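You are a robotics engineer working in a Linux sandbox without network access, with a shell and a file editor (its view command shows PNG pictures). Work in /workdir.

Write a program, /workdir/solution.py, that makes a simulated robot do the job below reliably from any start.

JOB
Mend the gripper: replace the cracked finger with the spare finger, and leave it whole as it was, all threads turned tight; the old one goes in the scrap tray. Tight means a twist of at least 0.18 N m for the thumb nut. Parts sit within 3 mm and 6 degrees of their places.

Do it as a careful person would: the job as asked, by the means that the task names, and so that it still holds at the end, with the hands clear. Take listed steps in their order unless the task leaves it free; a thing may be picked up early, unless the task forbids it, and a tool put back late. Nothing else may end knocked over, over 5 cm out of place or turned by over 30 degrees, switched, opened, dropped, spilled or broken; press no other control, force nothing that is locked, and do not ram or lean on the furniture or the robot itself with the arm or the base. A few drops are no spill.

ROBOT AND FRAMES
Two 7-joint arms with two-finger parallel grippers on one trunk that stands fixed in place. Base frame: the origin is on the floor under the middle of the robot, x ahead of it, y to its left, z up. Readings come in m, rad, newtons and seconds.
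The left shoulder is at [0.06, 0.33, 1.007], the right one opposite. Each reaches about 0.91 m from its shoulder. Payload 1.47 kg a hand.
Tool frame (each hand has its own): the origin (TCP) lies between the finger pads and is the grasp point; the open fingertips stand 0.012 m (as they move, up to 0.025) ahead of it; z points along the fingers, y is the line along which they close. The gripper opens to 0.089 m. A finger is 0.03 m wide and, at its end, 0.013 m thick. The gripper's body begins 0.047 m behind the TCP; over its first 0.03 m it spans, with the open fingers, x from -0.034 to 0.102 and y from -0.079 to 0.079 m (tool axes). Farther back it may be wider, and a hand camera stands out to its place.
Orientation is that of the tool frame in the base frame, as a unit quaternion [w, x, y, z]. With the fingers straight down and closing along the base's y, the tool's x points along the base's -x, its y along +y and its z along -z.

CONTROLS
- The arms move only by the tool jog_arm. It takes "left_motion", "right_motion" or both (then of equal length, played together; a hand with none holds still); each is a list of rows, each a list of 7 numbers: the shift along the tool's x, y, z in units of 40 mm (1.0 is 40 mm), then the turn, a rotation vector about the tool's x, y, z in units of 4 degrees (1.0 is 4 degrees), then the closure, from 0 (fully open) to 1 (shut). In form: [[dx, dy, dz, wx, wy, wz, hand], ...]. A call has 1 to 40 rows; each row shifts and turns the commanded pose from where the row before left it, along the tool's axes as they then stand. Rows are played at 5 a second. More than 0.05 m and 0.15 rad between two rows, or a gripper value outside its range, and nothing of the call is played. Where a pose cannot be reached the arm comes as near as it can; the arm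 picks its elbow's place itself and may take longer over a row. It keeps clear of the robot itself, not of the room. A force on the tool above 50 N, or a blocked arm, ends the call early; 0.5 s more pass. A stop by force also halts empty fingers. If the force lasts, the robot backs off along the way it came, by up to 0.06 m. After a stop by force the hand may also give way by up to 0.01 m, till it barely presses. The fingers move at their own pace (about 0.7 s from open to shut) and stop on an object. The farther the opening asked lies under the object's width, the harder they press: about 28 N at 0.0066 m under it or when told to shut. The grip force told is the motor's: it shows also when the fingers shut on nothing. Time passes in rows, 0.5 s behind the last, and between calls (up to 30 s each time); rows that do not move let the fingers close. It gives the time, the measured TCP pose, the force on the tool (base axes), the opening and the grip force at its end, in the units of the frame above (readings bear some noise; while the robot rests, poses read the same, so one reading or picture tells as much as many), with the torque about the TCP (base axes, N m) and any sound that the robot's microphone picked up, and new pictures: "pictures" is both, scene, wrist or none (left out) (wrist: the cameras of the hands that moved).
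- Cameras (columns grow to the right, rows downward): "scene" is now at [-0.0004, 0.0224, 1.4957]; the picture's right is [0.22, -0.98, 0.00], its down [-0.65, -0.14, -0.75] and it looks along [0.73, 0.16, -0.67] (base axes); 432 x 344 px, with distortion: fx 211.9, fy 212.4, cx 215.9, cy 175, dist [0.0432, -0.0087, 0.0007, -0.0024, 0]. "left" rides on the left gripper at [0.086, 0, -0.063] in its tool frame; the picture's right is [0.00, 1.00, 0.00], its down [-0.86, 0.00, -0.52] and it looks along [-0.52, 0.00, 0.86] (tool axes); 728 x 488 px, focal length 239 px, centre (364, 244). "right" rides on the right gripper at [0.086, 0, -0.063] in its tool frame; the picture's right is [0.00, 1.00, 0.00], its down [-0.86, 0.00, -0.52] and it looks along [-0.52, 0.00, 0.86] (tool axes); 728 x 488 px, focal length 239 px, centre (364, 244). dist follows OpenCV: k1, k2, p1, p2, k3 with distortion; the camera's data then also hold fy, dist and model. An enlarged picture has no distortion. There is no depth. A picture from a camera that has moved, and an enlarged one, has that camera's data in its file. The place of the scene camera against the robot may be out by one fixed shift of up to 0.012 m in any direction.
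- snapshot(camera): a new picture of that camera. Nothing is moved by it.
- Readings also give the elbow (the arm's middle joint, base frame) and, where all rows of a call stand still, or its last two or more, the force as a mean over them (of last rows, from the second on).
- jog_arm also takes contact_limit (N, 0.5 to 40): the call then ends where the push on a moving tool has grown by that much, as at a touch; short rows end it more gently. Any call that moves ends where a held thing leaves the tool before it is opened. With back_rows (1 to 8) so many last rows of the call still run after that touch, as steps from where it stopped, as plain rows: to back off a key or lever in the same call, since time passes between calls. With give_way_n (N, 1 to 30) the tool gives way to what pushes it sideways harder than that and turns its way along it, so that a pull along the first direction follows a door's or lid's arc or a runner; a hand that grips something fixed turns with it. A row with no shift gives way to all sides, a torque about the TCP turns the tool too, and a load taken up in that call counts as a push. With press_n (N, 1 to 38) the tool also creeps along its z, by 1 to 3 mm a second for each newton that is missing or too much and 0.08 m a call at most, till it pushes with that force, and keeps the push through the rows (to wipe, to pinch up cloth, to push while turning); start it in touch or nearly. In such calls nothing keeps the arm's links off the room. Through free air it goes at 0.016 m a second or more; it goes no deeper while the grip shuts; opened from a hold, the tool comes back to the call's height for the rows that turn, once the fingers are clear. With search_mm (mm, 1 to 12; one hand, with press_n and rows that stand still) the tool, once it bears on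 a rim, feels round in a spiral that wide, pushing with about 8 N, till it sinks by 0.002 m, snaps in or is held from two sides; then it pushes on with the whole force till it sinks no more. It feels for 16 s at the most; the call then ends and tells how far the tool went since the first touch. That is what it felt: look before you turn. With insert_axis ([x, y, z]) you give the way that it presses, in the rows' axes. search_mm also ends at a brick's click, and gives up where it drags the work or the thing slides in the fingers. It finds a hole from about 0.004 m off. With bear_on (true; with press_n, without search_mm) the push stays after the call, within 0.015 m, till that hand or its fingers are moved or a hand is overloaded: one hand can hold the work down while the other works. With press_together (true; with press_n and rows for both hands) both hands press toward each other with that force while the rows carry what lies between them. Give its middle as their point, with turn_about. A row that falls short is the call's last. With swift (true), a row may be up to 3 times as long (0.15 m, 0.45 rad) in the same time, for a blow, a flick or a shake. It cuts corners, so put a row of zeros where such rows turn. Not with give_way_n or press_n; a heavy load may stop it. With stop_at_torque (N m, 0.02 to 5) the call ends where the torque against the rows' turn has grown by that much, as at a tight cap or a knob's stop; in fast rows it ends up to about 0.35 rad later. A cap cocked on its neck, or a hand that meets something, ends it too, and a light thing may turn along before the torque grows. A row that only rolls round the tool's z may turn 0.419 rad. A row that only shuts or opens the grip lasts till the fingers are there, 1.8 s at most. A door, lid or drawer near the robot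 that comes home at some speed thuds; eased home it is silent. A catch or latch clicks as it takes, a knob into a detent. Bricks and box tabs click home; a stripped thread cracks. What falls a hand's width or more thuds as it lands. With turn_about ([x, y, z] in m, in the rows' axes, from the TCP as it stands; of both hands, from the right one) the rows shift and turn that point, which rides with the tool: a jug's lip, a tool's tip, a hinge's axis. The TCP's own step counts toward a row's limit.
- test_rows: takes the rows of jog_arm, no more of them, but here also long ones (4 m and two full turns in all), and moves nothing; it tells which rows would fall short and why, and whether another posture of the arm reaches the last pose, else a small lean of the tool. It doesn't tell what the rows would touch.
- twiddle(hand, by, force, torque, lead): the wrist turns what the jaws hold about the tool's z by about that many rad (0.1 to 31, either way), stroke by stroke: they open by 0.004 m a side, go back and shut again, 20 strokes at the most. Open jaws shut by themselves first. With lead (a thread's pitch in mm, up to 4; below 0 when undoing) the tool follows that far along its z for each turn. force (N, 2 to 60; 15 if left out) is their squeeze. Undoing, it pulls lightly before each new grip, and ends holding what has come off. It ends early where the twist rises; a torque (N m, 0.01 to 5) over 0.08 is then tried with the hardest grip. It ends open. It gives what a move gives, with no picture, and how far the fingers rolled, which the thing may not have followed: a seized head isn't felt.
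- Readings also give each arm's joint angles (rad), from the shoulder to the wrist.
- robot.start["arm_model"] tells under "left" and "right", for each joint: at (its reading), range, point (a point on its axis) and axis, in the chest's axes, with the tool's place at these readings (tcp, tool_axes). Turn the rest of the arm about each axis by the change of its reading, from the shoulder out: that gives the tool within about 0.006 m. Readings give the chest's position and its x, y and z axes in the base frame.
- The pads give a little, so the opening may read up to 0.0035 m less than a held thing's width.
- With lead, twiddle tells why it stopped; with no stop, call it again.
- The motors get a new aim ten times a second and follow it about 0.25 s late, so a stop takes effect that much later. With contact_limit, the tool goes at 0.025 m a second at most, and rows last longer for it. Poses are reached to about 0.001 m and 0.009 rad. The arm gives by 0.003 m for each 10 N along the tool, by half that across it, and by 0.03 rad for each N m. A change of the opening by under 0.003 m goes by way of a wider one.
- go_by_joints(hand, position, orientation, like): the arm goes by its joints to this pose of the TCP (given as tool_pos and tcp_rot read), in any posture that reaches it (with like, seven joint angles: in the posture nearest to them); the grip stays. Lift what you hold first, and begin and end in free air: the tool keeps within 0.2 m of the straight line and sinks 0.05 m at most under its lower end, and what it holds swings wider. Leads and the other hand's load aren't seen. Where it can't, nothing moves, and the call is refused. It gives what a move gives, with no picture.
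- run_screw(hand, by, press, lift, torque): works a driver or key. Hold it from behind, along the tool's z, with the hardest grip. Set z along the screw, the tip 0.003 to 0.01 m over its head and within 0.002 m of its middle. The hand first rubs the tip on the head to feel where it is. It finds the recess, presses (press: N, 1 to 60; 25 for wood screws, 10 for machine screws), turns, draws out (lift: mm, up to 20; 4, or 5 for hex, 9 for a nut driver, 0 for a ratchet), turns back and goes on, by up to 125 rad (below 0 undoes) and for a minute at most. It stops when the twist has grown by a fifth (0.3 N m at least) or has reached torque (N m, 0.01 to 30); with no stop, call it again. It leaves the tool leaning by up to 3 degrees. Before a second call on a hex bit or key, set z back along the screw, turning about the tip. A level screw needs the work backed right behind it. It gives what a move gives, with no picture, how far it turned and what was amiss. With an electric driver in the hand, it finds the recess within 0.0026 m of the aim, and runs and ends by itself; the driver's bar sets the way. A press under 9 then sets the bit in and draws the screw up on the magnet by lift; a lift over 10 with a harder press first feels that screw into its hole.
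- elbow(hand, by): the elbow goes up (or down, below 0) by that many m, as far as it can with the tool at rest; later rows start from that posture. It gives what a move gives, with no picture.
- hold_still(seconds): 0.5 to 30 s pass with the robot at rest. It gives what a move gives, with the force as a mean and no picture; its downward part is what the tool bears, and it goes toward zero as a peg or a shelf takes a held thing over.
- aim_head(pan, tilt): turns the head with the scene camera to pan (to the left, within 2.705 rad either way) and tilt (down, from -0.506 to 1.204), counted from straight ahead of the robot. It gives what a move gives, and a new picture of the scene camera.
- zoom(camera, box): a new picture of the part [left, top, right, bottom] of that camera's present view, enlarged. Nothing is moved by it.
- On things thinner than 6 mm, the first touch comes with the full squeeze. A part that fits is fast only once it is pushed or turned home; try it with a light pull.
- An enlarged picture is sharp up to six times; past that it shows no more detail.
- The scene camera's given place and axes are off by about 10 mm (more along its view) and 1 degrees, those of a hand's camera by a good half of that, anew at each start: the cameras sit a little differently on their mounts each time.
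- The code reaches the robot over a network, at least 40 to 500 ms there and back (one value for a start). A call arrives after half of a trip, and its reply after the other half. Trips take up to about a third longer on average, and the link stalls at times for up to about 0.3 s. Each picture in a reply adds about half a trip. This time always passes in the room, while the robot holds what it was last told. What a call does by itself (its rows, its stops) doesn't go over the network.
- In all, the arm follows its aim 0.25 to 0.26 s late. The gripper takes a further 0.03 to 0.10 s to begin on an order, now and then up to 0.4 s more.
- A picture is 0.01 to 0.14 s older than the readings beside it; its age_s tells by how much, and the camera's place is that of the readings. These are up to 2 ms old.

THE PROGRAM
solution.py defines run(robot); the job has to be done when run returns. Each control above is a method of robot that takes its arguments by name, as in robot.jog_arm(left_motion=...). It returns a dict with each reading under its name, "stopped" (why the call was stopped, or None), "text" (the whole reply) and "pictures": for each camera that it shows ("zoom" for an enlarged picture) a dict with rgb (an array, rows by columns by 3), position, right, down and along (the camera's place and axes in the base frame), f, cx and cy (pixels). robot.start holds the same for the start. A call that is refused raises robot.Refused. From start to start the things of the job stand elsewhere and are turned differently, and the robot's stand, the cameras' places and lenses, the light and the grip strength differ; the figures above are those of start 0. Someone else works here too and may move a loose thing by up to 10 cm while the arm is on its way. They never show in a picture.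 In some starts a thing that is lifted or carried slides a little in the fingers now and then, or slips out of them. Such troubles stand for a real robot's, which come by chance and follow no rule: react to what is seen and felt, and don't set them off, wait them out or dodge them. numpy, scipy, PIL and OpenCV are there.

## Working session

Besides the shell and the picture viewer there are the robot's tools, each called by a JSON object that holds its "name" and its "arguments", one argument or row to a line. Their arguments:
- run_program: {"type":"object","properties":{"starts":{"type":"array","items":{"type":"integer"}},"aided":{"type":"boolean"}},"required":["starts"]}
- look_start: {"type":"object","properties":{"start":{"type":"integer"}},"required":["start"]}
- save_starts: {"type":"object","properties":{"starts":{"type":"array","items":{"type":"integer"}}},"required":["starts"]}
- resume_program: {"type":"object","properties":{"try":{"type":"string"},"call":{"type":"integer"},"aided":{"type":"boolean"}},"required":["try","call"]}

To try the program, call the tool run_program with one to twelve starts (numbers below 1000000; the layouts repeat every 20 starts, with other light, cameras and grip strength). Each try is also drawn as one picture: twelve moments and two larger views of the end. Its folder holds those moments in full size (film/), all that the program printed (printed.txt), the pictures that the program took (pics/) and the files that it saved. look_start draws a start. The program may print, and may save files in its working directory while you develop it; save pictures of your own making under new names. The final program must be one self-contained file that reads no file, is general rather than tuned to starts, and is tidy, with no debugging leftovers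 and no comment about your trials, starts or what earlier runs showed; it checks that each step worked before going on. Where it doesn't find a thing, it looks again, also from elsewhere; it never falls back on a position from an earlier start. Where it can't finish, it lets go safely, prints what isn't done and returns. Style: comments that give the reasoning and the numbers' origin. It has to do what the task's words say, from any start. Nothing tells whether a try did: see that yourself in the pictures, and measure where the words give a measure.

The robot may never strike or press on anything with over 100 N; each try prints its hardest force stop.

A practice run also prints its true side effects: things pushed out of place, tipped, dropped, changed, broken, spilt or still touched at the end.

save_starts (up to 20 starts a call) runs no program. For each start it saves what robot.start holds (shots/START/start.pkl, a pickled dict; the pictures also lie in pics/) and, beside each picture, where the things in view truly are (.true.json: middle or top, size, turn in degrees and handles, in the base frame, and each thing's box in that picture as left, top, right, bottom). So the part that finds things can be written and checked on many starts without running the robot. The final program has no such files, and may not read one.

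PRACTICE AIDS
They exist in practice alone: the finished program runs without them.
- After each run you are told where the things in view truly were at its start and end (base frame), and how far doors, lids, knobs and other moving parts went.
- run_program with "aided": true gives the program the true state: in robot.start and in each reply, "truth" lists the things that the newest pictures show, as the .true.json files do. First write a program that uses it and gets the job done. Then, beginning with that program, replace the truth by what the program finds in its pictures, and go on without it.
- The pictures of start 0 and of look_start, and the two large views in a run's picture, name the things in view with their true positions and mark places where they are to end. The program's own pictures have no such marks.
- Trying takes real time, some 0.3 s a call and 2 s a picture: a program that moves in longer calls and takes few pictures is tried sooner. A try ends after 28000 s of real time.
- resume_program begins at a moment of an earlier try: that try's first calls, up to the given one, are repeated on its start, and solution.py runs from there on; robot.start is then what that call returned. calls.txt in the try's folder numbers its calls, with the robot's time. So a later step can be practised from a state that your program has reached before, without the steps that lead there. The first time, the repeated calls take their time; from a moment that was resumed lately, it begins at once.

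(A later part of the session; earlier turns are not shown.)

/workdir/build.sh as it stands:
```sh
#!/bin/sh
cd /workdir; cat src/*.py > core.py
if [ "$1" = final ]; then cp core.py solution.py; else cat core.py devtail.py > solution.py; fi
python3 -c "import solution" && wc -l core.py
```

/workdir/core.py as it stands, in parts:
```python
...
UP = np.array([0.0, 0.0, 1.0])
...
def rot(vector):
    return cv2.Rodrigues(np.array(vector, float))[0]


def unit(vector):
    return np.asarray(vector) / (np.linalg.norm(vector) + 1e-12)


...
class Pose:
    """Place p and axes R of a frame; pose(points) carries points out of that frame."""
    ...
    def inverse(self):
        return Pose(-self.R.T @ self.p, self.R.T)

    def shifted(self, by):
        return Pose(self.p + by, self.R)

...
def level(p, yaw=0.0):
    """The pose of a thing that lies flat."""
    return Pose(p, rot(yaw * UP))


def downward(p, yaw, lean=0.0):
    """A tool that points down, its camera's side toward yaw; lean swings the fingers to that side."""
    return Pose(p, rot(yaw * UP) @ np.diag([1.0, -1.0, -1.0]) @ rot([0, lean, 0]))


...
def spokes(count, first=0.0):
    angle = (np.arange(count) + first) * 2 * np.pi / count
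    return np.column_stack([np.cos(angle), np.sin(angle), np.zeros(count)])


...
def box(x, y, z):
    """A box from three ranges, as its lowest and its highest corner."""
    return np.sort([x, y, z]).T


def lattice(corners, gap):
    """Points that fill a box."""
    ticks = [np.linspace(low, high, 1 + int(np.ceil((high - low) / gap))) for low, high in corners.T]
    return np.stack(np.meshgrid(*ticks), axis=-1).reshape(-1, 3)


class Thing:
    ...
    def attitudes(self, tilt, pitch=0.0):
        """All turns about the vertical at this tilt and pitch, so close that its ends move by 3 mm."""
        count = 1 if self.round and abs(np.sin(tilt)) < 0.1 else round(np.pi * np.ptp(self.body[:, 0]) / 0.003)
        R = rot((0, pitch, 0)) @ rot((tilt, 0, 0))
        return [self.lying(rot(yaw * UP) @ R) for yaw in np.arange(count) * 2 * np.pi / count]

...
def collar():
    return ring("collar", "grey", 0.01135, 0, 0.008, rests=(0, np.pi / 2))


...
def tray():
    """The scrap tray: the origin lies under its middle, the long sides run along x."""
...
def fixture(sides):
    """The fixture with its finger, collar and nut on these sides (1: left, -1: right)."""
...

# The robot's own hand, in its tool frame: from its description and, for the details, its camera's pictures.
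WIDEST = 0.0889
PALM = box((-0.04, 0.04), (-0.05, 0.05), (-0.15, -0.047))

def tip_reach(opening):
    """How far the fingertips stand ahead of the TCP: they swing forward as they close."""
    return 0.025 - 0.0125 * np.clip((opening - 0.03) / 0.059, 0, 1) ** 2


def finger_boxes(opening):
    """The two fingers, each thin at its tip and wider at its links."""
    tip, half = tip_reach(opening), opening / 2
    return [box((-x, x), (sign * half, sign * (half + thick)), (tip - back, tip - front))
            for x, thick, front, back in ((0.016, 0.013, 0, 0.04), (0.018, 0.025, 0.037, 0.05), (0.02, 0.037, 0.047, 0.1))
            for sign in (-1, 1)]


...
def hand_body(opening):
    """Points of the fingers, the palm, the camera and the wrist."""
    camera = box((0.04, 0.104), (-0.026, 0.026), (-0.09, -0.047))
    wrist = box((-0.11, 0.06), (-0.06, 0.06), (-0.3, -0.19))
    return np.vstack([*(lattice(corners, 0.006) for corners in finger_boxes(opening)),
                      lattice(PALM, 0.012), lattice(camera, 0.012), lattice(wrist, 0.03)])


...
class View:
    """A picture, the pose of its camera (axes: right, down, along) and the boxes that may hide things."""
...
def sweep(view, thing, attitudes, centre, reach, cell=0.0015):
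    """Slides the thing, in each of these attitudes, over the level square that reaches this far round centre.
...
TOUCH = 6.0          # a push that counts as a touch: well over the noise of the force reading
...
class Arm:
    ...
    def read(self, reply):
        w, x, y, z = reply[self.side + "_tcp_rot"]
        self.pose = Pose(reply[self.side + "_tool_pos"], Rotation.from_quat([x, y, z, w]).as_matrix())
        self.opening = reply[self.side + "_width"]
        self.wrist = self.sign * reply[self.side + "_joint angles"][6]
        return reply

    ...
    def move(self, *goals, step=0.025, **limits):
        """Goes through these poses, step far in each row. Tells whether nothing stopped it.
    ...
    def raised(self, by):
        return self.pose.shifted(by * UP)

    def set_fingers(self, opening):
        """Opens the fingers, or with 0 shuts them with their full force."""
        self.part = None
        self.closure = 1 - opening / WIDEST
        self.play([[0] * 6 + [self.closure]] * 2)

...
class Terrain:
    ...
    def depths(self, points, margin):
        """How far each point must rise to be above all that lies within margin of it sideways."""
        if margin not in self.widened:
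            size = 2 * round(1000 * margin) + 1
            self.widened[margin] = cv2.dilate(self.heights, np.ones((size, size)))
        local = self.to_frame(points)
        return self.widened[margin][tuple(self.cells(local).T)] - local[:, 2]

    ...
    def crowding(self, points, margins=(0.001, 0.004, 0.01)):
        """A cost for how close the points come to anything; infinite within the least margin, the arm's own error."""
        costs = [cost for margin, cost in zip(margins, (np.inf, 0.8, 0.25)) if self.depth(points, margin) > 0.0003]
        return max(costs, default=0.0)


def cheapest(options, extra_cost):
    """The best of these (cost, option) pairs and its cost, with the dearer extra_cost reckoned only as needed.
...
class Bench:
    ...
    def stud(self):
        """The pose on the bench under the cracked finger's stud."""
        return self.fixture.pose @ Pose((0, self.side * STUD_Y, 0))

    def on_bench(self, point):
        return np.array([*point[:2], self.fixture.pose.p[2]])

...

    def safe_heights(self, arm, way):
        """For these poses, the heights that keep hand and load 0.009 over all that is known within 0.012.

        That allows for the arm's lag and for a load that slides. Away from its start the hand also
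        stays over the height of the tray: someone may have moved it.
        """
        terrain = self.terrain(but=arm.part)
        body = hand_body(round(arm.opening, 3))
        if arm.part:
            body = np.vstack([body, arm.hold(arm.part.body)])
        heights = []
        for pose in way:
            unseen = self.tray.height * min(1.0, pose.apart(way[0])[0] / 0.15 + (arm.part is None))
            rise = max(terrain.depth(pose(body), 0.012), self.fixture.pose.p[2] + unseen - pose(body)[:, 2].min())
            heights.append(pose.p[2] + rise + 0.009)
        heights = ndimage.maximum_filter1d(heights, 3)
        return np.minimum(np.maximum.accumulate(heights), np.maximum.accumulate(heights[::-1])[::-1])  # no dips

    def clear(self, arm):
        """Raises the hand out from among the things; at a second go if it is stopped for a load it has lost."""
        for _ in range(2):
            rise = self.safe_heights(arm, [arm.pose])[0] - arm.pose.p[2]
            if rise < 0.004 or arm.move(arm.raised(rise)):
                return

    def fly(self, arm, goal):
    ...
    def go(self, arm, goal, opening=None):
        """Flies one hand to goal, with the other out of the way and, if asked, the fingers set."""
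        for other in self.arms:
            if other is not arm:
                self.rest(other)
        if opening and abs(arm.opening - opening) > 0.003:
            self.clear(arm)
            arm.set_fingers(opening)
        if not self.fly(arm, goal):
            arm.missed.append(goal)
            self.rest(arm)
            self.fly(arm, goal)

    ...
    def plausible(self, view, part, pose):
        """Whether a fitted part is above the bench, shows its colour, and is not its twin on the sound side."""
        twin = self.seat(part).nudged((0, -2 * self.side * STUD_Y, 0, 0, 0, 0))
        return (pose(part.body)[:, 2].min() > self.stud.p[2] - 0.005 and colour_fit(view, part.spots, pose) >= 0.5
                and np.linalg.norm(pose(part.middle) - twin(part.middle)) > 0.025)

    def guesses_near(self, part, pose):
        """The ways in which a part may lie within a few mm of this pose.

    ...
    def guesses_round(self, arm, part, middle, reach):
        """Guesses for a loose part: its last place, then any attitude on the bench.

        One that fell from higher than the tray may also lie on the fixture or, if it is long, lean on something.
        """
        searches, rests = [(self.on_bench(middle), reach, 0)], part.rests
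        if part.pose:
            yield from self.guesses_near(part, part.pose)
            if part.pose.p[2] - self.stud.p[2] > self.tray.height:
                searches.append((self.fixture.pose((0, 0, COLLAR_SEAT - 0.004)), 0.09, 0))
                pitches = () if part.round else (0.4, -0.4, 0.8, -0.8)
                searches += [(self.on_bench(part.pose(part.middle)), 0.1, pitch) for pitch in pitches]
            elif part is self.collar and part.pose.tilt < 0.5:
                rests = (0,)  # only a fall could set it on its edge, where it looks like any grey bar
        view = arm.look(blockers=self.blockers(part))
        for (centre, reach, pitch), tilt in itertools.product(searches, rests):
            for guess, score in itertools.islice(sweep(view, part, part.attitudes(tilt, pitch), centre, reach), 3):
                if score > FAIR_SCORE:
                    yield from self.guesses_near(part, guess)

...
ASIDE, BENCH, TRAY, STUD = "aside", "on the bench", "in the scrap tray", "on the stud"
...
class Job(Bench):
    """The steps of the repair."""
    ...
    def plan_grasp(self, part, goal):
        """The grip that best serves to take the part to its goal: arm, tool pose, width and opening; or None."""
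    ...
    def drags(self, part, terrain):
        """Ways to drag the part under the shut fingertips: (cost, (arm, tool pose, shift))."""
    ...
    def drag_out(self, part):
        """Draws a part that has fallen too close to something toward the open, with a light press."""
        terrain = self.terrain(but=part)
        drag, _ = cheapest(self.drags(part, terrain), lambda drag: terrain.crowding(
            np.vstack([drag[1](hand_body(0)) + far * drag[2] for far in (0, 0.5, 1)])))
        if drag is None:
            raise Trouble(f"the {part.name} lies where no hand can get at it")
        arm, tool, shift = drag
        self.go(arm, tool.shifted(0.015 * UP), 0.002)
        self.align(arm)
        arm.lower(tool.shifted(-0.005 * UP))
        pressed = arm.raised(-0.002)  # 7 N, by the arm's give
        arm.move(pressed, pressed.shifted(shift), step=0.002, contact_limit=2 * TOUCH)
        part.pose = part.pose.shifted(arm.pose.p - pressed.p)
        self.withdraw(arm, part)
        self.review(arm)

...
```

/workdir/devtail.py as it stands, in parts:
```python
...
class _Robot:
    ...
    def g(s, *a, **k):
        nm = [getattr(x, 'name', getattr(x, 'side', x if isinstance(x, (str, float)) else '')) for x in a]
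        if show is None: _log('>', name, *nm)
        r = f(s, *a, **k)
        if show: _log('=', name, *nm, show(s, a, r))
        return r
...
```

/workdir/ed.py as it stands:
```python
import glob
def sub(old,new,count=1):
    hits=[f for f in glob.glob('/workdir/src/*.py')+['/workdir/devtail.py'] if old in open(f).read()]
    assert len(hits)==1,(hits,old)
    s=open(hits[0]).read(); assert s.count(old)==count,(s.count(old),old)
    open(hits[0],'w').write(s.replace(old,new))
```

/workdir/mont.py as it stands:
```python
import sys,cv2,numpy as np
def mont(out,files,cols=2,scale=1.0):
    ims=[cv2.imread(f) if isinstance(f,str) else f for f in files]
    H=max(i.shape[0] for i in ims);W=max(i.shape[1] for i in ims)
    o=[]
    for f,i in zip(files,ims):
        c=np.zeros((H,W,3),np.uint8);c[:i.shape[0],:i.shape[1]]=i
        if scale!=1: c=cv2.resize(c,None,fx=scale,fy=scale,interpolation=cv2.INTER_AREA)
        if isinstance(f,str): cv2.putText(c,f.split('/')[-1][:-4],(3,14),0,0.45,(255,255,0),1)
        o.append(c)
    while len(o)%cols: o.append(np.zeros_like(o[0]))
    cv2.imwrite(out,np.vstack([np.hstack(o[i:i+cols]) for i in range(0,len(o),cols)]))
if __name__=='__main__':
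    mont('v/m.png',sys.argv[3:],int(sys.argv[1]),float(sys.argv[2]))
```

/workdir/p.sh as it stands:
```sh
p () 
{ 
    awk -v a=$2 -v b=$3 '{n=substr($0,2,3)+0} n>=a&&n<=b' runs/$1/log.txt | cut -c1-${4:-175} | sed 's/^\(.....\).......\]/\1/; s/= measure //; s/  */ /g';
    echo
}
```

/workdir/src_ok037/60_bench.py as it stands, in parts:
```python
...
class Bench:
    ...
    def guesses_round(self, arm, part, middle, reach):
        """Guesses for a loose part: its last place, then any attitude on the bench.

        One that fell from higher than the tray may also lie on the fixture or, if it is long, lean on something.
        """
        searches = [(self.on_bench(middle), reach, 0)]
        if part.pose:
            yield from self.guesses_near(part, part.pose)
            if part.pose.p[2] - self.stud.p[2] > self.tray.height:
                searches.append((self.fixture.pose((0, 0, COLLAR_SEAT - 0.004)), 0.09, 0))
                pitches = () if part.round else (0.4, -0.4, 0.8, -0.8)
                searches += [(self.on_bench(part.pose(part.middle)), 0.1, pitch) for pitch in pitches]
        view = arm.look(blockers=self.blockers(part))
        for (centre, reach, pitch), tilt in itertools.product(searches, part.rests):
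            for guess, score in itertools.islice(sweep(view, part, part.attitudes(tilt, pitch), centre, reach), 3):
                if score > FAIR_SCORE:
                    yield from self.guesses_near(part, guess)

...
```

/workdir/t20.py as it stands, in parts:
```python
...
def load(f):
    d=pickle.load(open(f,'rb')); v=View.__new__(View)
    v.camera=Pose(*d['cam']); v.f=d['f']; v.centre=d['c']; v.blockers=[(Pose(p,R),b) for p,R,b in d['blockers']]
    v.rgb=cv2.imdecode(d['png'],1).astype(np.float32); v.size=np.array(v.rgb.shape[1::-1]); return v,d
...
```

```bash
cd /workdir && . ./p.sh; grep "collar" runs/039_start3014/log.txt | grep "measure" | grep -v None | cut -c1-200 | sed -n 4,24p; cd runs/039_start3014; python3 ../../mont.py 3 0.58 fit074c.jpg fit190c.jpg fit222c.jpg fit365*.jpg fit368*.jpg 2>&1 | tail -1; ls fit36[0-9]*.jpg; ls ../../v/m.png -la
```

```text
[193  456.8] = measure left collar  0.20 0.29 s0.42 0.42 0.43 0.66 s0.35 0.51 0.52 0.52 s0.35 0.06 0.08 0.65 [-169.   -17.1   22.3] y4.0 t89.9
[225  493.5] = measure left collar  0.25 0.35 s0.42 0.43 0.40 0.64 s0.34 0.49 0.49 0.65 s0.33 0.06 0.05 0.07 [-176.9  -20.    16.6] y3.9 t89.9
[253  529.0] = measure left collar  0.14 0.25 s0.40 0.44 0.45 0.70 s0.35 0.51 0.51 0.50 s0.33 0.34 0.34 0.57 [-180.1  -17.7   11.3] y4.1 t89.9
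[281  564.2] = measure left collar  0.15 0.06 s0.40 0.39 0.48 0.47 s0.36 0.47 0.44 0.63 s0.35 0.06 0.06 0.62 [-180.1  -19.    11.4] y3.9 t90.0
[312  612.6] = measure left collar  0.17 0.26 s0.44 0.44 0.51 0.52 s0.36 0.44 0.44 0.61 s0.35 0.08 0.04 0.62 [-179.1  -19.1   11.3] y3.6 t89.9
[342  657.4] = measure left collar  0.15 0.31 s0.43 0.35 0.43 0.66 s0.35 0.48 0.47 0.48 s0.35 0.06 0.06 0.65 [-179.3  -18.4   11.3] y3.9 t89.9
[365  707.2] = measure right collar  0.02 0.02 0.04 s0.29 0.19 0.25 s0.28 0.26 0.32 s0.24 s0.31 0.82 [  2.2 -59.7  11.5] y-91.6 t89.9
[368  713.8] = measure right collar  0.76 [  3.5 -60.4  11.3] y-91.7 t90.0
[372  722.0] = measure right collar  0.79 [  3.3 -60.2  17.4] y-2.9 t89.7
[376  725.9] = measure right collar  0.71 0.71 [   1.2 -106.6   28.2] y-73.3 t61.0
[382  731.8] = measure right collar  0.03 0.06 0.44 s0.67 0.91 [   1.2 -114.6   -0.1] y0.1 t0.1
[392  749.0] = measure right collar  0.86 [   1.7 -112.7   -0. ] y0.1 t0.1
[422  788.9] = measure right collar  0.98 [   3.4 -113.3   -0.1] y0.1 t0.0
[426  796.3] = measure right collar  0.98 [   2.3 -111.2    9.4] y-6.2 t0.3
[429  799.4] = measure right collar  0.98 [-0.5 -1.7 83.1] y0.2 t0.2
[432  803.0] = measure right collar  0.96 [ 0.9  0.4 60.5] y0.2 t0.3
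[436  805.4] = measure right collar  0.96 [ 0.7  0.4 60.3] y0.2 t0.6
AttributeError: 'NoneType' object has no attribute 'shape'
fit361.jpg
fit361b.jpg
fit361c.jpg
fit363.jpg
fit363b.jpg
fit364.jpg
fit364b.jpg
fit365.jpg
fit368.jpg
-rw-r--r-- 1 agent agent 1182088 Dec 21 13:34 ../../v/m.png
```

```bash
cd /workdir/runs/039_start3014; ls fit0[67]*.jpg fit19*.jpg | tr '\n' ' '; cd /workdir; python3 mont.py 3 0.58 runs/039_start3014/fit07[1-4].jpg runs/039_start3014/fit074c.jpg runs/039_start3014/fit19[13]c.jpg runs/039_start3014/fit365.jpg runs/039_start3014/fit368.jpg
```

```text
fit062.jpg fit062b.jpg fit068.jpg fit069.jpg fit071.jpg fit071b.jpg fit072.jpg fit072b.jpg fit073.jpg fit073b.jpg fit074.jpg fit074b.jpg fit074c.jpg fit079.jpg fit190.jpg fit190b.jpg fit191.jpg fit191b.jpg fit191c.jpg fit192.jpg fit192b.jpg fit192c.jpg fit193.jpg fit193b.jpg fit193c.jpg fit195.jpg fit195b.jpg fit196.jpg fit198.jpg fit198b.jpg fit199.jpg fit199b.jpg 
```

View /workdir/v/m.png

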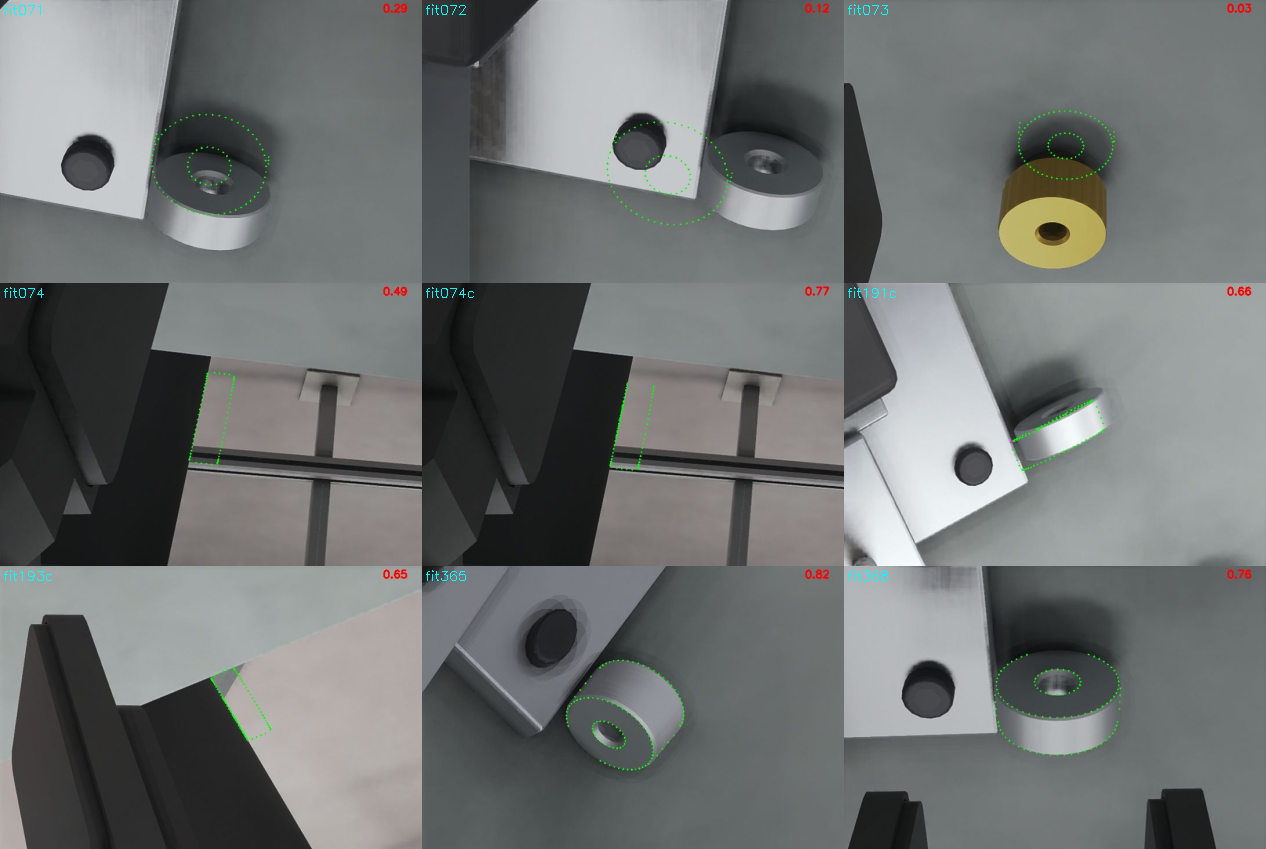

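```bash
cd /workdir && cat > t32.py <<'EOF'
import pickle, re, glob, sys
from core import *
for r in ('038_start3010','039_start3014','033_start113','027_start2','027_start8'):
    L=open(f'runs/{r}/log.txt').read().split('\n')
    st=[l for l in L if '] stud [' in l]
    if not st: print(r,'no stud'); continue
    m=re.search(r'stud \[(.*)\] (\S+)',st[-1]); stud=level(np.array(m.group(1).split(),float)/1e3,np.radians(float(m.group(2))))
    for l in L:
        m=re.search(r'^\[\s*(\d+).*measure \w+ collar .*?([\d.]+) \[(.*)\] y(\S+) t(\S+)$',l)
        if m and float(m.group(5))>30:
            n=int(m.group(1)); f=sorted(glob.glob(f'runs/{r}/fit???.pkl'))
            f=[x for x in f if int(x[-7:-4])<=n][-1]
            cam=pickle.load(open(f,'rb'))['cam'][0]
            p=stud(np.array(m.group(3).split(),float)/1e3); yaw=stud.yaw+np.radians(float(m.group(4))); t=np.radians(float(m.group(5)))
            ax=rot(yaw*UP)@rot((t,0,0))@UP
            print(r,n,m.group(3),m.group(5),'cos %.2f'%abs(unit(p-cam)@ax))
L=open('runs/039_start3014/log.txt').read()
m=re.search(r'stud \[(.*)\] (\S+)',L); stud=level(np.array(m.group(1).split(),float)/1e3,np.radians(float(m.group(2))))
c=collar()
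for f in sorted(glob.glob('runs/039_start3014/sweep*.pkl')):
    d=pickle.load(open(f,'rb'))
    if d['name']!='collar' or int(f[-7:-4])>225: continue
    v=View(dict(rgb=cv2.imdecode(d['png'],1),f=d['f'],cx=d['c'][0],cy=d['c'][1]),Pose(*d['cam']),[(Pose(p,R),b) for p,R,b in d['blockers']])
    print(f[-7:-4],d['reach'],'true cos %.2f'%abs(unit(stud((0.003,-0.06,0.011))-v.camera.p)@stud.R[:,0]),[(tuple(np.round(1e3*stud.inverse()(g.p)[:2]).astype(int).tolist()),round(s,2),round(float(abs(unit(g.p-v.camera.p)@g.R[:,2])),2)) for g,s in itertools.islice(sweep(v,c,c.attitudes(np.pi/2),d['centre'],d['reach']),6)])
EOF
python3 t32.py
```

```text
038_start3010 250 -298.4    6.5   11.4 90.0 cos 0.00
038_start3010 259 -263.7   -2.    11.3 90.0 cos 0.06
038_start3010 267 -320.3  -55.7   12.  89.9 cos 0.00
038_start3010 290 -12.1  20.6   7.5 71.6 cos 0.00
039_start3014 74 -189.2  -63.4   10.  89.9 cos 0.03
039_start3014 193 -169.   -17.1   22.3 89.9 cos 0.00
039_start3014 225 -176.9  -20.    16.6 89.9 cos 0.00
039_start3014 253 -180.1  -17.7   11.3 89.9 cos 0.00
039_start3014 281 -180.1  -19.    11.4 90.0 cos 0.00
039_start3014 312 -179.1  -19.1   11.3 89.9 cos 0.00
039_start3014 342 -179.3  -18.4   11.3 89.9 cos 0.00
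039_start3014 365   2.2 -59.7  11.5 89.9 cos 0.43
039_start3014 368   3.5 -60.4  11.3 90.0 cos 0.55
039_start3014 372   3.3 -60.2  17.4 89.7 cos 0.03
039_start3014 376    1.2 -106.6   28.2 61.0 cos 0.18
033_start113 313 -231.2  -80.    11.3 90.0 cos 0.00
033_start113 320 -202.    87.2   11.4 90.0 cos 0.04
033_start113 410  -99.4 -619.9   11.4 90.1 cos 0.03
033_start113 464 -183.3  310.3   11.4 90.1 cos 0.02
033_start113 555  -95.8 -611.1   19.  89.9 cos 0.03
033_start113 559 -208.4 -576.4   13.2 89.7 cos 0.03
027_start2 119 -178.2  -36.4   23.5 89.7 cos 0.03
027_start2 148 -184.5   92.5    9.3 90.1 cos 0.00
027_start2 179   2.9 -15.6  11.4 90.0 cos 0.46
027_start8 112 -179.3   52.4   11.4 90.0 cos 0.00
070 0.25 true cos 0.50 [((-185, -64), 0.41, 0.01), ((-4, -60), 0.39, 0.54), ((-222, -63), 0.38, 0.01), ((-176, -90), 0.37, 0.13), ((-228, -111), 0.36, 0.15), ((6, -25), 0.35, 0.21)]
122 0.12 true cos 0.65 [((-183, -61), 0.48, 0.01), ((-95, 11), 0.41, 0.53), ((-183, -35), 0.39, 0.19), ((-203, -68), 0.27, 0.03), ((-93, 30), 0.25, 0.62), ((-183, -90), 0.22, 0.19)]
148 0.12 true cos 0.71 [((-182, -32), 0.49, 0.25), ((-182, -81), 0.47, 0.11), ((-105, 6), 0.45, 0.53), ((-75, 5), 0.32, 0.51), ((-213, -72), 0.29, 0.04), ((-104, 22), 0.28, 0.61)]
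174 0.25 true cos 0.79 [((-312, -134), 0.35, 0.53), ((-341, -77), 0.3, 0.7), ((-319, -40), 0.28, 0.72), ((-21, -26), 0.28, 0.8), ((-2, -59), 0.26, 0.78), ((-233, 13), 0.26, 0.43)]
181 0.25 true cos 0.46 [((1, -167), 0.26, 0.62), ((-91, -66), 0.22, 0.2), ((-390, 60), 0.21, 0.74), ((-386, -239), 0.21, 0.12), ((-230, 33), 0.2, 0.23), ((4, -182), 0.2, 0.6)]
187 0.25 true cos 0.20 [((-4, -59), 0.42, 0.23), ((-21, 25), 0.35, 0.11), ((-176, -9), 0.35, 0.02), ((0, 50), 0.31, 0.15), ((5, -43), 0.3, 0.25), ((-20, 61), 0.28, 0.17)]
197 0.25 true cos 0.78 [((-8, -63), 0.31, 0.06), ((-183, -109), 0.3, 0.23), ((-206, -97), 0.25, 0.32), ((-217, -70), 0.25, 0.43), ((-18, -45), 0.25, 0.04), ((-98, -78), 0.23, 0.01)]
208 0.25 true cos 0.38 [((14, -49), 0.32, 0.45), ((-13, -45), 0.3, 0.4), ((-2, -156), 0.28, 0.66), ((-16, -30), 0.27, 0.33), ((-248, 84), 0.26, 0.45), ((-16, 24), 0.24, 0.34)]
219 0.25 true cos 0.20 [((-6, -60), 0.42, 0.24), ((-179, -10), 0.34, 0.02), ((-21, 23), 0.33, 0.11), ((9, -37), 0.31, 0.21), ((-13, -27), 0.31, 0.27), ((142, 111), 0.3, 0.52)]
```

```bash
cd /workdir && python3 - <<'EOF'
from ed import sub
sub('''        searches, rests = [(self.on_bench(middle), reach, 0)], part.rests
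''', '''        searches = [(self.on_bench(middle), reach, 0)]
''')
sub('''            elif part is self.collar and part.pose.tilt < 0.5:
                rests = (0,)  # only a fall could set it on its edge, where it looks like any grey bar
''', '')
sub('itertools.product(searches, rests)', 'itertools.product(searches, part.rests)')
sub('''        """Whether a fitted part is above the bench, shows its colour, and is not its twin on the sound side."""
        twin''', '''        """Whether a fitted part is above the bench, shows its colour, and is not its twin on the sound side.

        The collar must show its face: edge on, it is two grey lines, which much else would fit.
        """
        if part is self.collar and abs(unit(pose.p - view.camera.p) @ pose.R[:, 2]) < 0.15:
            return False
        twin''')
sub('''# The robot's own hand, in its tool frame: from its description and, for the details, its camera's pictures.
WIDEST = 0.0889
PALM = box((-0.04, 0.04), (-0.05, 0.05), (-0.15, -0.047))''', '''# The robot's own hand, in its tool frame: from its description and, for the details, from pictures and touch.
WIDEST = 0.0889
PALM = box((-0.04, 0.04), (-0.056, 0.056), (-0.15, -0.047))''')
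sub('''    """The two fingers, each thin at its tip and wider at its links."""
    tip, half = tip_reach(opening), opening / 2
    return [box((-x, x), (sign * half, sign * (half + thick)), (tip - back, tip - front))
            for x, thick, front, back in ((0.016, 0.013, 0, 0.04), (0.018, 0.025, 0.037, 0.05), (0.02, 0.037, 0.047, 0.1))
            for sign in (-1, 1)]''', '''    """The two fingers: each a thin tip and, behind a shoulder that comes forward as they close, thick links."""
    half, shoulder = opening / 2, -0.01 - opening / 4
    return [box((-x, x), (sign * half, sign * (half + thick)), span) for sign in (-1, 1)
            for x, thick, span in ((0.016, 0.013, (shoulder, tip_reach(opening))), (0.019, 0.04, (-0.075, shoulder)))]''')
sub('''    def safe_heights(self, arm, way):
        """For these poses, the heights that keep hand and load 0.009 over all that is known within 0.012.
''', '''    def safe_heights(self, arm, way, opening=None):
        """For these poses, the heights that keep hand and load 0.009 over all that is known within 0.012.
''')
sub('''        stays over the height of the tray: someone may have moved it.
        """
        terrain = self.terrain(but=arm.part)
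        body = hand_body(round(arm.opening, 3))
''', '''        stays over the height of the tray: someone may have moved it. Room is left for this opening too.
        """
        terrain = self.terrain(but=arm.part)
        body = np.vstack([hand_body(round(width, 3)) for width in {arm.opening, opening or arm.opening}])
''')
sub('''    def clear(self, arm):
        """Raises the hand out from among the things; at a second go if it is stopped for a load it has lost."""
        for _ in range(2):
            rise = self.safe_heights(arm, [arm.pose])[0] - arm.pose.p[2]
            if rise < 0.004 or arm.move(arm.raised(rise)):
                return
''', '''    def clear(self, arm, opening=None):
        """Raises the hand out from among the things and, if asked, sets the fingers there."""
        for _ in range(2):  # the first go may be stopped for a load that it has lost
            rise = self.safe_heights(arm, [arm.pose], opening)[0] - arm.pose.p[2]
            if rise < 0.004 or arm.move(arm.raised(rise)):
                break
        if opening:
            arm.set_fingers(opening)
''')
sub('''            self.clear(arm)
            arm.set_fingers(opening)
        if not self.fly''', '''            self.clear(arm, opening)
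        if not self.fly''')
sub('''        self.clear(arm)
        arm.set_fingers(0.06)
''', '''        self.clear(arm, 0.06)
''')
sub('''        pressed = arm.raised(-0.002)  # 7 N, by the arm's give
        arm.move(pressed, pressed.shifted(shift), step=0.002, contact_limit=2 * TOUCH)
''', '''        pressed = arm.raised(-0.002)  # 7 N, by the arm's give; as much again follows a part that slides off the plate
        arm.move(pressed, pressed.shifted(shift - 0.002 * UP), step=0.002, contact_limit=2 * TOUCH)
''')
EOF
./build.sh; cat exp_spots.py | head -40
cat > t33.py <<'EOF'
# offline: which plans exist for a finger lying between the carriers
import pickle, sys, time
from core import *
class R:
    start = pickle.load(open('shots/10/start.pkl','rb'))
j = Job(R())
j.side=-1; j.whole.pose = level(np.array([0.657,0,0.74]),0); j.fixture = fixture(sides=(1,)); j.fixture.pose=j.whole.pose
j.tray.pose = level(np.array([0.66,0.24,0.74]),0)
for x,y,z,yaw,t in ((-3,26,7.5,-25,6),(-14,25,7,-26,5.5),(-29,25,0,-27,0),(-40,25,0,-27,0),(-55,25,0,-27,0),(-1,23,7.5,-3.6,6),(-20,19,7.5,-4,5),(-30,17,0,-3,0),(3,41,7.5,16,7),(-10,41,7.5,16,7),(-25,41,0,16,0),(0,45,7.5,-8,6),(-25,50,0,-8,0),(-45,50,0,-8,0),(-60,50,0,-8,0)):
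    j.old.pose = j.stud @ Pose(np.array([x,y,z])/1e3, rot(np.radians(yaw)*UP)@rot((0,-np.radians(t),0)))
    t0=time.time(); g = j.plan_grasp(j.old, TRAY); inv=j.stud.inverse()
    terrain = j.terrain(but=j.old)
    d,c = cheapest(j.drags(j.old, terrain), lambda drag: terrain.crowding(np.vstack([drag[1](hand_body(0)) + far * drag[2] for far in (0, 0.5, 1)])))
    print((x,y,z,yaw), 'grasp', g and (np.round(1e3*inv(g[1].p)), round(np.degrees(g[1].yaw)), round(g[1].slant,2), g[3]), 'drag', d and (np.round(1e3*inv(d[1].p)), round(np.degrees(d[1].yaw)), np.round(d[2]*1e3), round(c,1)), round(time.time()-t0,1))
EOF
python3 t33.py
```

```text
1623 core.py

# drops at chosen places (stud frame), each followed by the program's own recovery
def _run(robot):
    job = Job(robot)
    for arm in job.arms: arm.calibrate()
    rng = np.random.default_rng(int(abs(job.arms[0].mount.p[0]) * 1e7) + SEED)
    try:
        for name, step in job.steps()[:3]: step()
        if rng.random() < 0.7: job.bring(job.old, TRAY)
    except Trouble as why: _log('FAIL early', why); return
    parts = [job.nut, job.collar, job.spare] + [job.old] * (not job.on_stud(job.old.pose))
    for trial in range(TRIALS):
        if not parts: break
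        part = parts[rng.integers(len(parts))]; arm = None
        try:
            for _ in range(4): arm = arm or job.pick(part, BENCH)
            if not arm: raise Trouble('no pick')
            x, y = rng.uniform(-0.02, 0.03), rng.uniform(-0.06, 0.0) if part.round else rng.uniform(-0.06, 0.14)
            if part.round and rng.random() < 0.3: y = rng.uniform(0, 0.03)
            job.go(arm, level(job.stud((x, y, 0.02)), job.stud.yaw + rng.uniform(-0.5, 0.5)) @ arm.hold.inverse())
            _log('DROP', part.name, _P(arm.pose @ arm.hold)); t0 = _N[0]
            arm.set_fingers(arm.opening + 0.012); arm.set_fingers(0); job.recover(part, arm)
            at = _P(part.pose); job.bring(part, BENCH)
            _log('RESULT ok', part.name, at, t0, _N[0] - t0)
        except Slipped as why:
            _log('RESULT slipped', why); job.recover(part, why.arm)
        except Trouble as why:
            _log('RESULT FAIL', why, _P(part.pose)); parts.remove(part)
            for a in job.arms:
                if a.part: a.set_fingers(0.06)
    job.stand_back()
SEED, TRIALS = 1, 7
(-3, 26, 7.5, -25) grasp None drag (array([-30.,  38.,  43.]), 90, array([-30.,   0.,   0.]), np.float64(6.2)) 0.6
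(-14, 25, 7, -26) grasp None drag (array([-40.,  38.,  42.]), 90, array([-30.,   0.,   0.]), np.float64(4.9)) 0.6
(-29, 25, 0, -27) grasp None drag None 1.4
(-40, 25, 0, -27) grasp None drag (array([-74.,  38.,  37.]), 90, array([-21., -21.,   0.]), np.float64(2.8)) 0.6
(-55, 25, 0, -27) grasp (array([-124.,   60.,   27.]), -27, 0.0, 0.041999999999999996) drag (array([-125.,   56.,   37.]), 0, array([-21., -21.,   0.]), np.float64(1.3)) 0.4
(-1, 23, 7.5, -3.6) grasp None drag (array([-77.,  27.,  39.]), -90, array([-30.,   0.,   0.]), np.float64(3.2)) 0.4
(-20, 19, 7.5, -4) grasp None drag (array([-88.,  24.,  40.]), -90, array([-30.,   0.,   0.]), np.float64(2.2)) 0.4
(-30, 17, 0, -3) grasp (array([-108.,   21.,   29.]), -3, 0.2, 0.041999999999999996) drag (array([-98.,  21.,  37.]), -90, array([-21., -21.,   0.]), np.float64(1.8)) 0.4
(3, 41, 7.5, 16) grasp None drag (array([-25.,  33.,  42.]), -90, array([-30.,   0.,   0.]), np.float64(2.6)) 0.4
(-10, 41, 7.5, 16) grasp None drag (array([-38.,  33.,  42.]), -90, array([-30.,   0.,   0.]), np.float64(2.5)) 0.5
(-25, 41, 0, 16) grasp (array([-100.,   20.,   27.]), -164, 0.0, 0.041999999999999996) drag (array([-90.,  22.,  37.]), -90, array([-21., -21.,   0.]), np.float64(1.3)) 0.3
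(0, 45, 7.5, -8) grasp None drag (array([-29.,  32.,  43.]), -90, array([-30.,   0.,   0.]), np.float64(7.2)) 0.8
(-25, 50, 0, -8) grasp None drag None 1.3
(-45, 50, 0, -8) grasp (array([-122.,   61.,   27.]), -8, 0.0, 0.041999999999999996) drag (array([-129.,   59.,   37.]), 0, array([-21., -21.,   0.]), np.float64(2.3)) 0.5
(-60, 50, 0, -8) grasp (array([-132.,   60.,   27.]), -8, 0.0, 0.041999999999999996) drag (array([-127.,   59.,   37.]), 0, array([-21., -21.,   0.]), np.float64(1.3)) 0.2
```

```bash
cd /workdir && python3 - <<'EOF'
from ed import sub
sub('PALM = box((-0.04, 0.04), (-0.056, 0.056), (-0.15, -0.047))', 'PALM = box((-0.035, 0.035), (-0.056, 0.056), (-0.15, -0.047))')
sub('camera = box((0.04, 0.104)', 'camera = box((0.035, 0.104)')
sub('''        body = part.pose(part.body)
        for (point, _), shift in itertools.product(part.grips, 0.03 * spokes(8) @ self.stud.R.T):
            point = part.pose(point)
            point[2] = body[np.linalg.norm(body - point, axis=1) < 0.015, 2].max()
            cost = sum(np.mean(terrain.depths(body + far * shift, margin) > 0.005) * weight
                       for far, margin, weight in ((0.3, 0, 10), (1, 0, 10), (1, 0.02, 2), (1, 0.04, 2)))
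            offsets = ((0, 0), (0.009, 0), (-0.009, 0), (0.017, 0), (-0.017, 0), (0, 0.008), (0, -0.008))
            for arm, turn, (x, y) in itertools.product(self.arms, range(4), offsets):
                tool = downward(point, self.stud.yaw + turn * np.pi / 2) @ Pose((x, y, -tip_reach(0)))
                yield cost + arm.strain(tool) + 40 * np.hypot(x, y), (arm, tool, shift)
''', '''        body = part.pose(part.body)
        shifts = [(sum(np.mean(terrain.depths(body + far * shift, margin) > 0.005) * weight
                       for far, margin, weight in ((0.3, 0, 10), (1, 0, 10), (1, 0.02, 2), (1, 0.04, 2))), shift)
                  for shift in 0.03 * spokes(8) @ self.stud.R.T]
        offsets = [(x, 0) for x in np.linspace(-0.018, 0.018, 9)] + [(0, 0.008), (0, -0.008)]  # all leave 0.008 of overlap
        for point in part.pose(lattice(np.sort([point for point, _ in part.grips], axis=0)[[0, -1]], 0.009)):
            point[2] = body[np.linalg.norm(body - point, axis=1) < 0.015, 2].max()
            for arm, turn, (x, y) in itertools.product(self.arms, range(4), offsets):
                tool = downward(point, self.stud.yaw + turn * np.pi / 2) @ Pose((x, y, -tip_reach(0)))
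                strain = arm.strain(tool) + 40 * np.hypot(x, y)
                yield from ((cost + strain, (arm, tool, shift)) for cost, shift in shifts)
''')
EOF
./build.sh; python3 t33.py | sed 's/array//g; s/np.float64//'
```

```text
1624 core.py
(-3, 26, 7.5, -25) grasp None drag (([-21.,  34.,  44.]), -90, ([-30.,   0.,   0.]), (5.7)) 0.6
(-14, 25, 7, -26) grasp None drag (([-32.,  34.,  43.]), -90, ([-30.,   0.,   0.]), (4.4)) 0.5
(-29, 25, 0, -27) grasp None drag (([-75.,  35.,  37.]), -90, ([-30.,   0.,   0.]), (4.0)) 1.5
(-40, 25, 0, -27) grasp None drag (([-86.,  35.,  37.]), -90, ([-21., -21.,   0.]), (2.4)) 1.4
(-55, 25, 0, -27) grasp (([-124.,   60.,   27.]), -27, 0.0, 0.041999999999999996) drag (([-129.,   56.,   37.]), 0, ([-21., -21.,   0.]), (1.3)) 0.7
(-1, 23, 7.5, -3.6) grasp None drag (([-61.,  27.,  40.]), -90, ([-30.,   0.,   0.]), (2.9)) 0.4
(-20, 19, 7.5, -4) grasp None drag (([-88.,  24.,  40.]), -90, ([-30.,   0.,   0.]), (2.2)) 0.3
(-30, 17, 0, -3) grasp (([-108.,   21.,   29.]), -3, 0.2, 0.041999999999999996) drag (([-98.,  21.,  37.]), -90, ([-21., -21.,   0.]), (1.8)) 0.3
(3, 41, 7.5, 16) grasp None drag (([-24.,  33.,  42.]), -90, ([-30.,   0.,   0.]), (2.6)) 0.5
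(-10, 41, 7.5, 16) grasp None drag (([-60.,  27.,  39.]), -90, ([-21., -21.,   0.]), (2.3)) 0.6
(-25, 41, 0, 16) grasp (([-100.,   20.,   27.]), -164, 0.0, 0.041999999999999996) drag (([-90.,  22.,  37.]), -90, ([-21., -21.,   0.]), (1.3)) 0.3
(0, 45, 7.5, -8) grasp None drag (([-60.,  35.,  40.]), -90, ([-21., -21.,   0.]), (4.7)) 0.9
(-25, 50, 0, -8) grasp None drag None 4.7
(-45, 50, 0, -8) grasp (([-122.,   61.,   27.]), -8, 0.0, 0.041999999999999996) drag (([-130.,   59.,   37.]), 0, ([-21., -21.,   0.]), (2.3)) 0.8
(-60, 50, 0, -8) grasp (([-132.,   60.,   27.]), -8, 0.0, 0.041999999999999996) drag (([-132.,   59.,   37.]), 0, ([-21., -21.,   0.]), (1.2)) 0.2
```

```bash
cd /workdir && ls && wc -l src/*.py && cat build.sh && ./build.sh && head -c 600 solution.py
```

```text
ba.pkl
ba.py
build.sh
core.py
core_b.py
core_old.py
devtail.py
droplib.py
ed.py
exp_drop.py
exp_hand.py
exp_lean.py
exp_noise.py
exp_nut.py
exp_post.py
exp_seat.py
exp_spots.py
fing.py
fitlib.py
geom.py
lib0.py
mont.py
p.sh
pics
rel.py
runs
shots
slips.py
solution.py
src
src_ok036
src_ok037
src_old
start0
summ.py
sweep.py
t1.py
t10.pkl
t10.py
t11.pkl
t11.py
t12.pkl
t12.py
t13.py
t14.py
t15.py
t16.py
t17.py
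t18.py
t19.py
t2.py
t20.py
t21.py
t22.py
t23.py
t24.py
t25.py
t26.py
t27.py
t28.py
t29.py
t3.py
t30.py
t31.py
t32.py
t33.py
t4.py
t5.py
t6.py
t7.py
t8.py
t9.py
tcal.py
v
vis0.py
  109 src/10_geometry.py
  249 src/20_shapes.py
  171 src/30_edges.py
   88 src/35_search.py
  182 src/40_arm.py
   57 src/50_terrain.py
  324 src/60_bench.py
  444 src/70_job.py
 1624 total
#!/bin/sh
cd /workdir; cat src/*.py > core.py
if [ "$1" = final ]; then cp core.py solution.py; else cat core.py devtail.py > solution.py; fi
python3 -c "import solution" && wc -l core.py
1624 core.py
"""Mends the gripper on the bench: the cracked finger comes off, the spare finger goes on.

The order is the leaflet's: thumb nut off, collar off, cracked finger into the scrap tray,
spare finger over stud and dowel, collar on, thumb nut on and tight.

Things are found by sliding their known outline over a picture and are then measured by
fitting it to the edges of an enlarged one. Every part is looked at just before it is
gripped, again in the hand before it is set down, and once more when it has been let go,
so a part that was moved, has slid or has dropped is simply found and fetched again.
```

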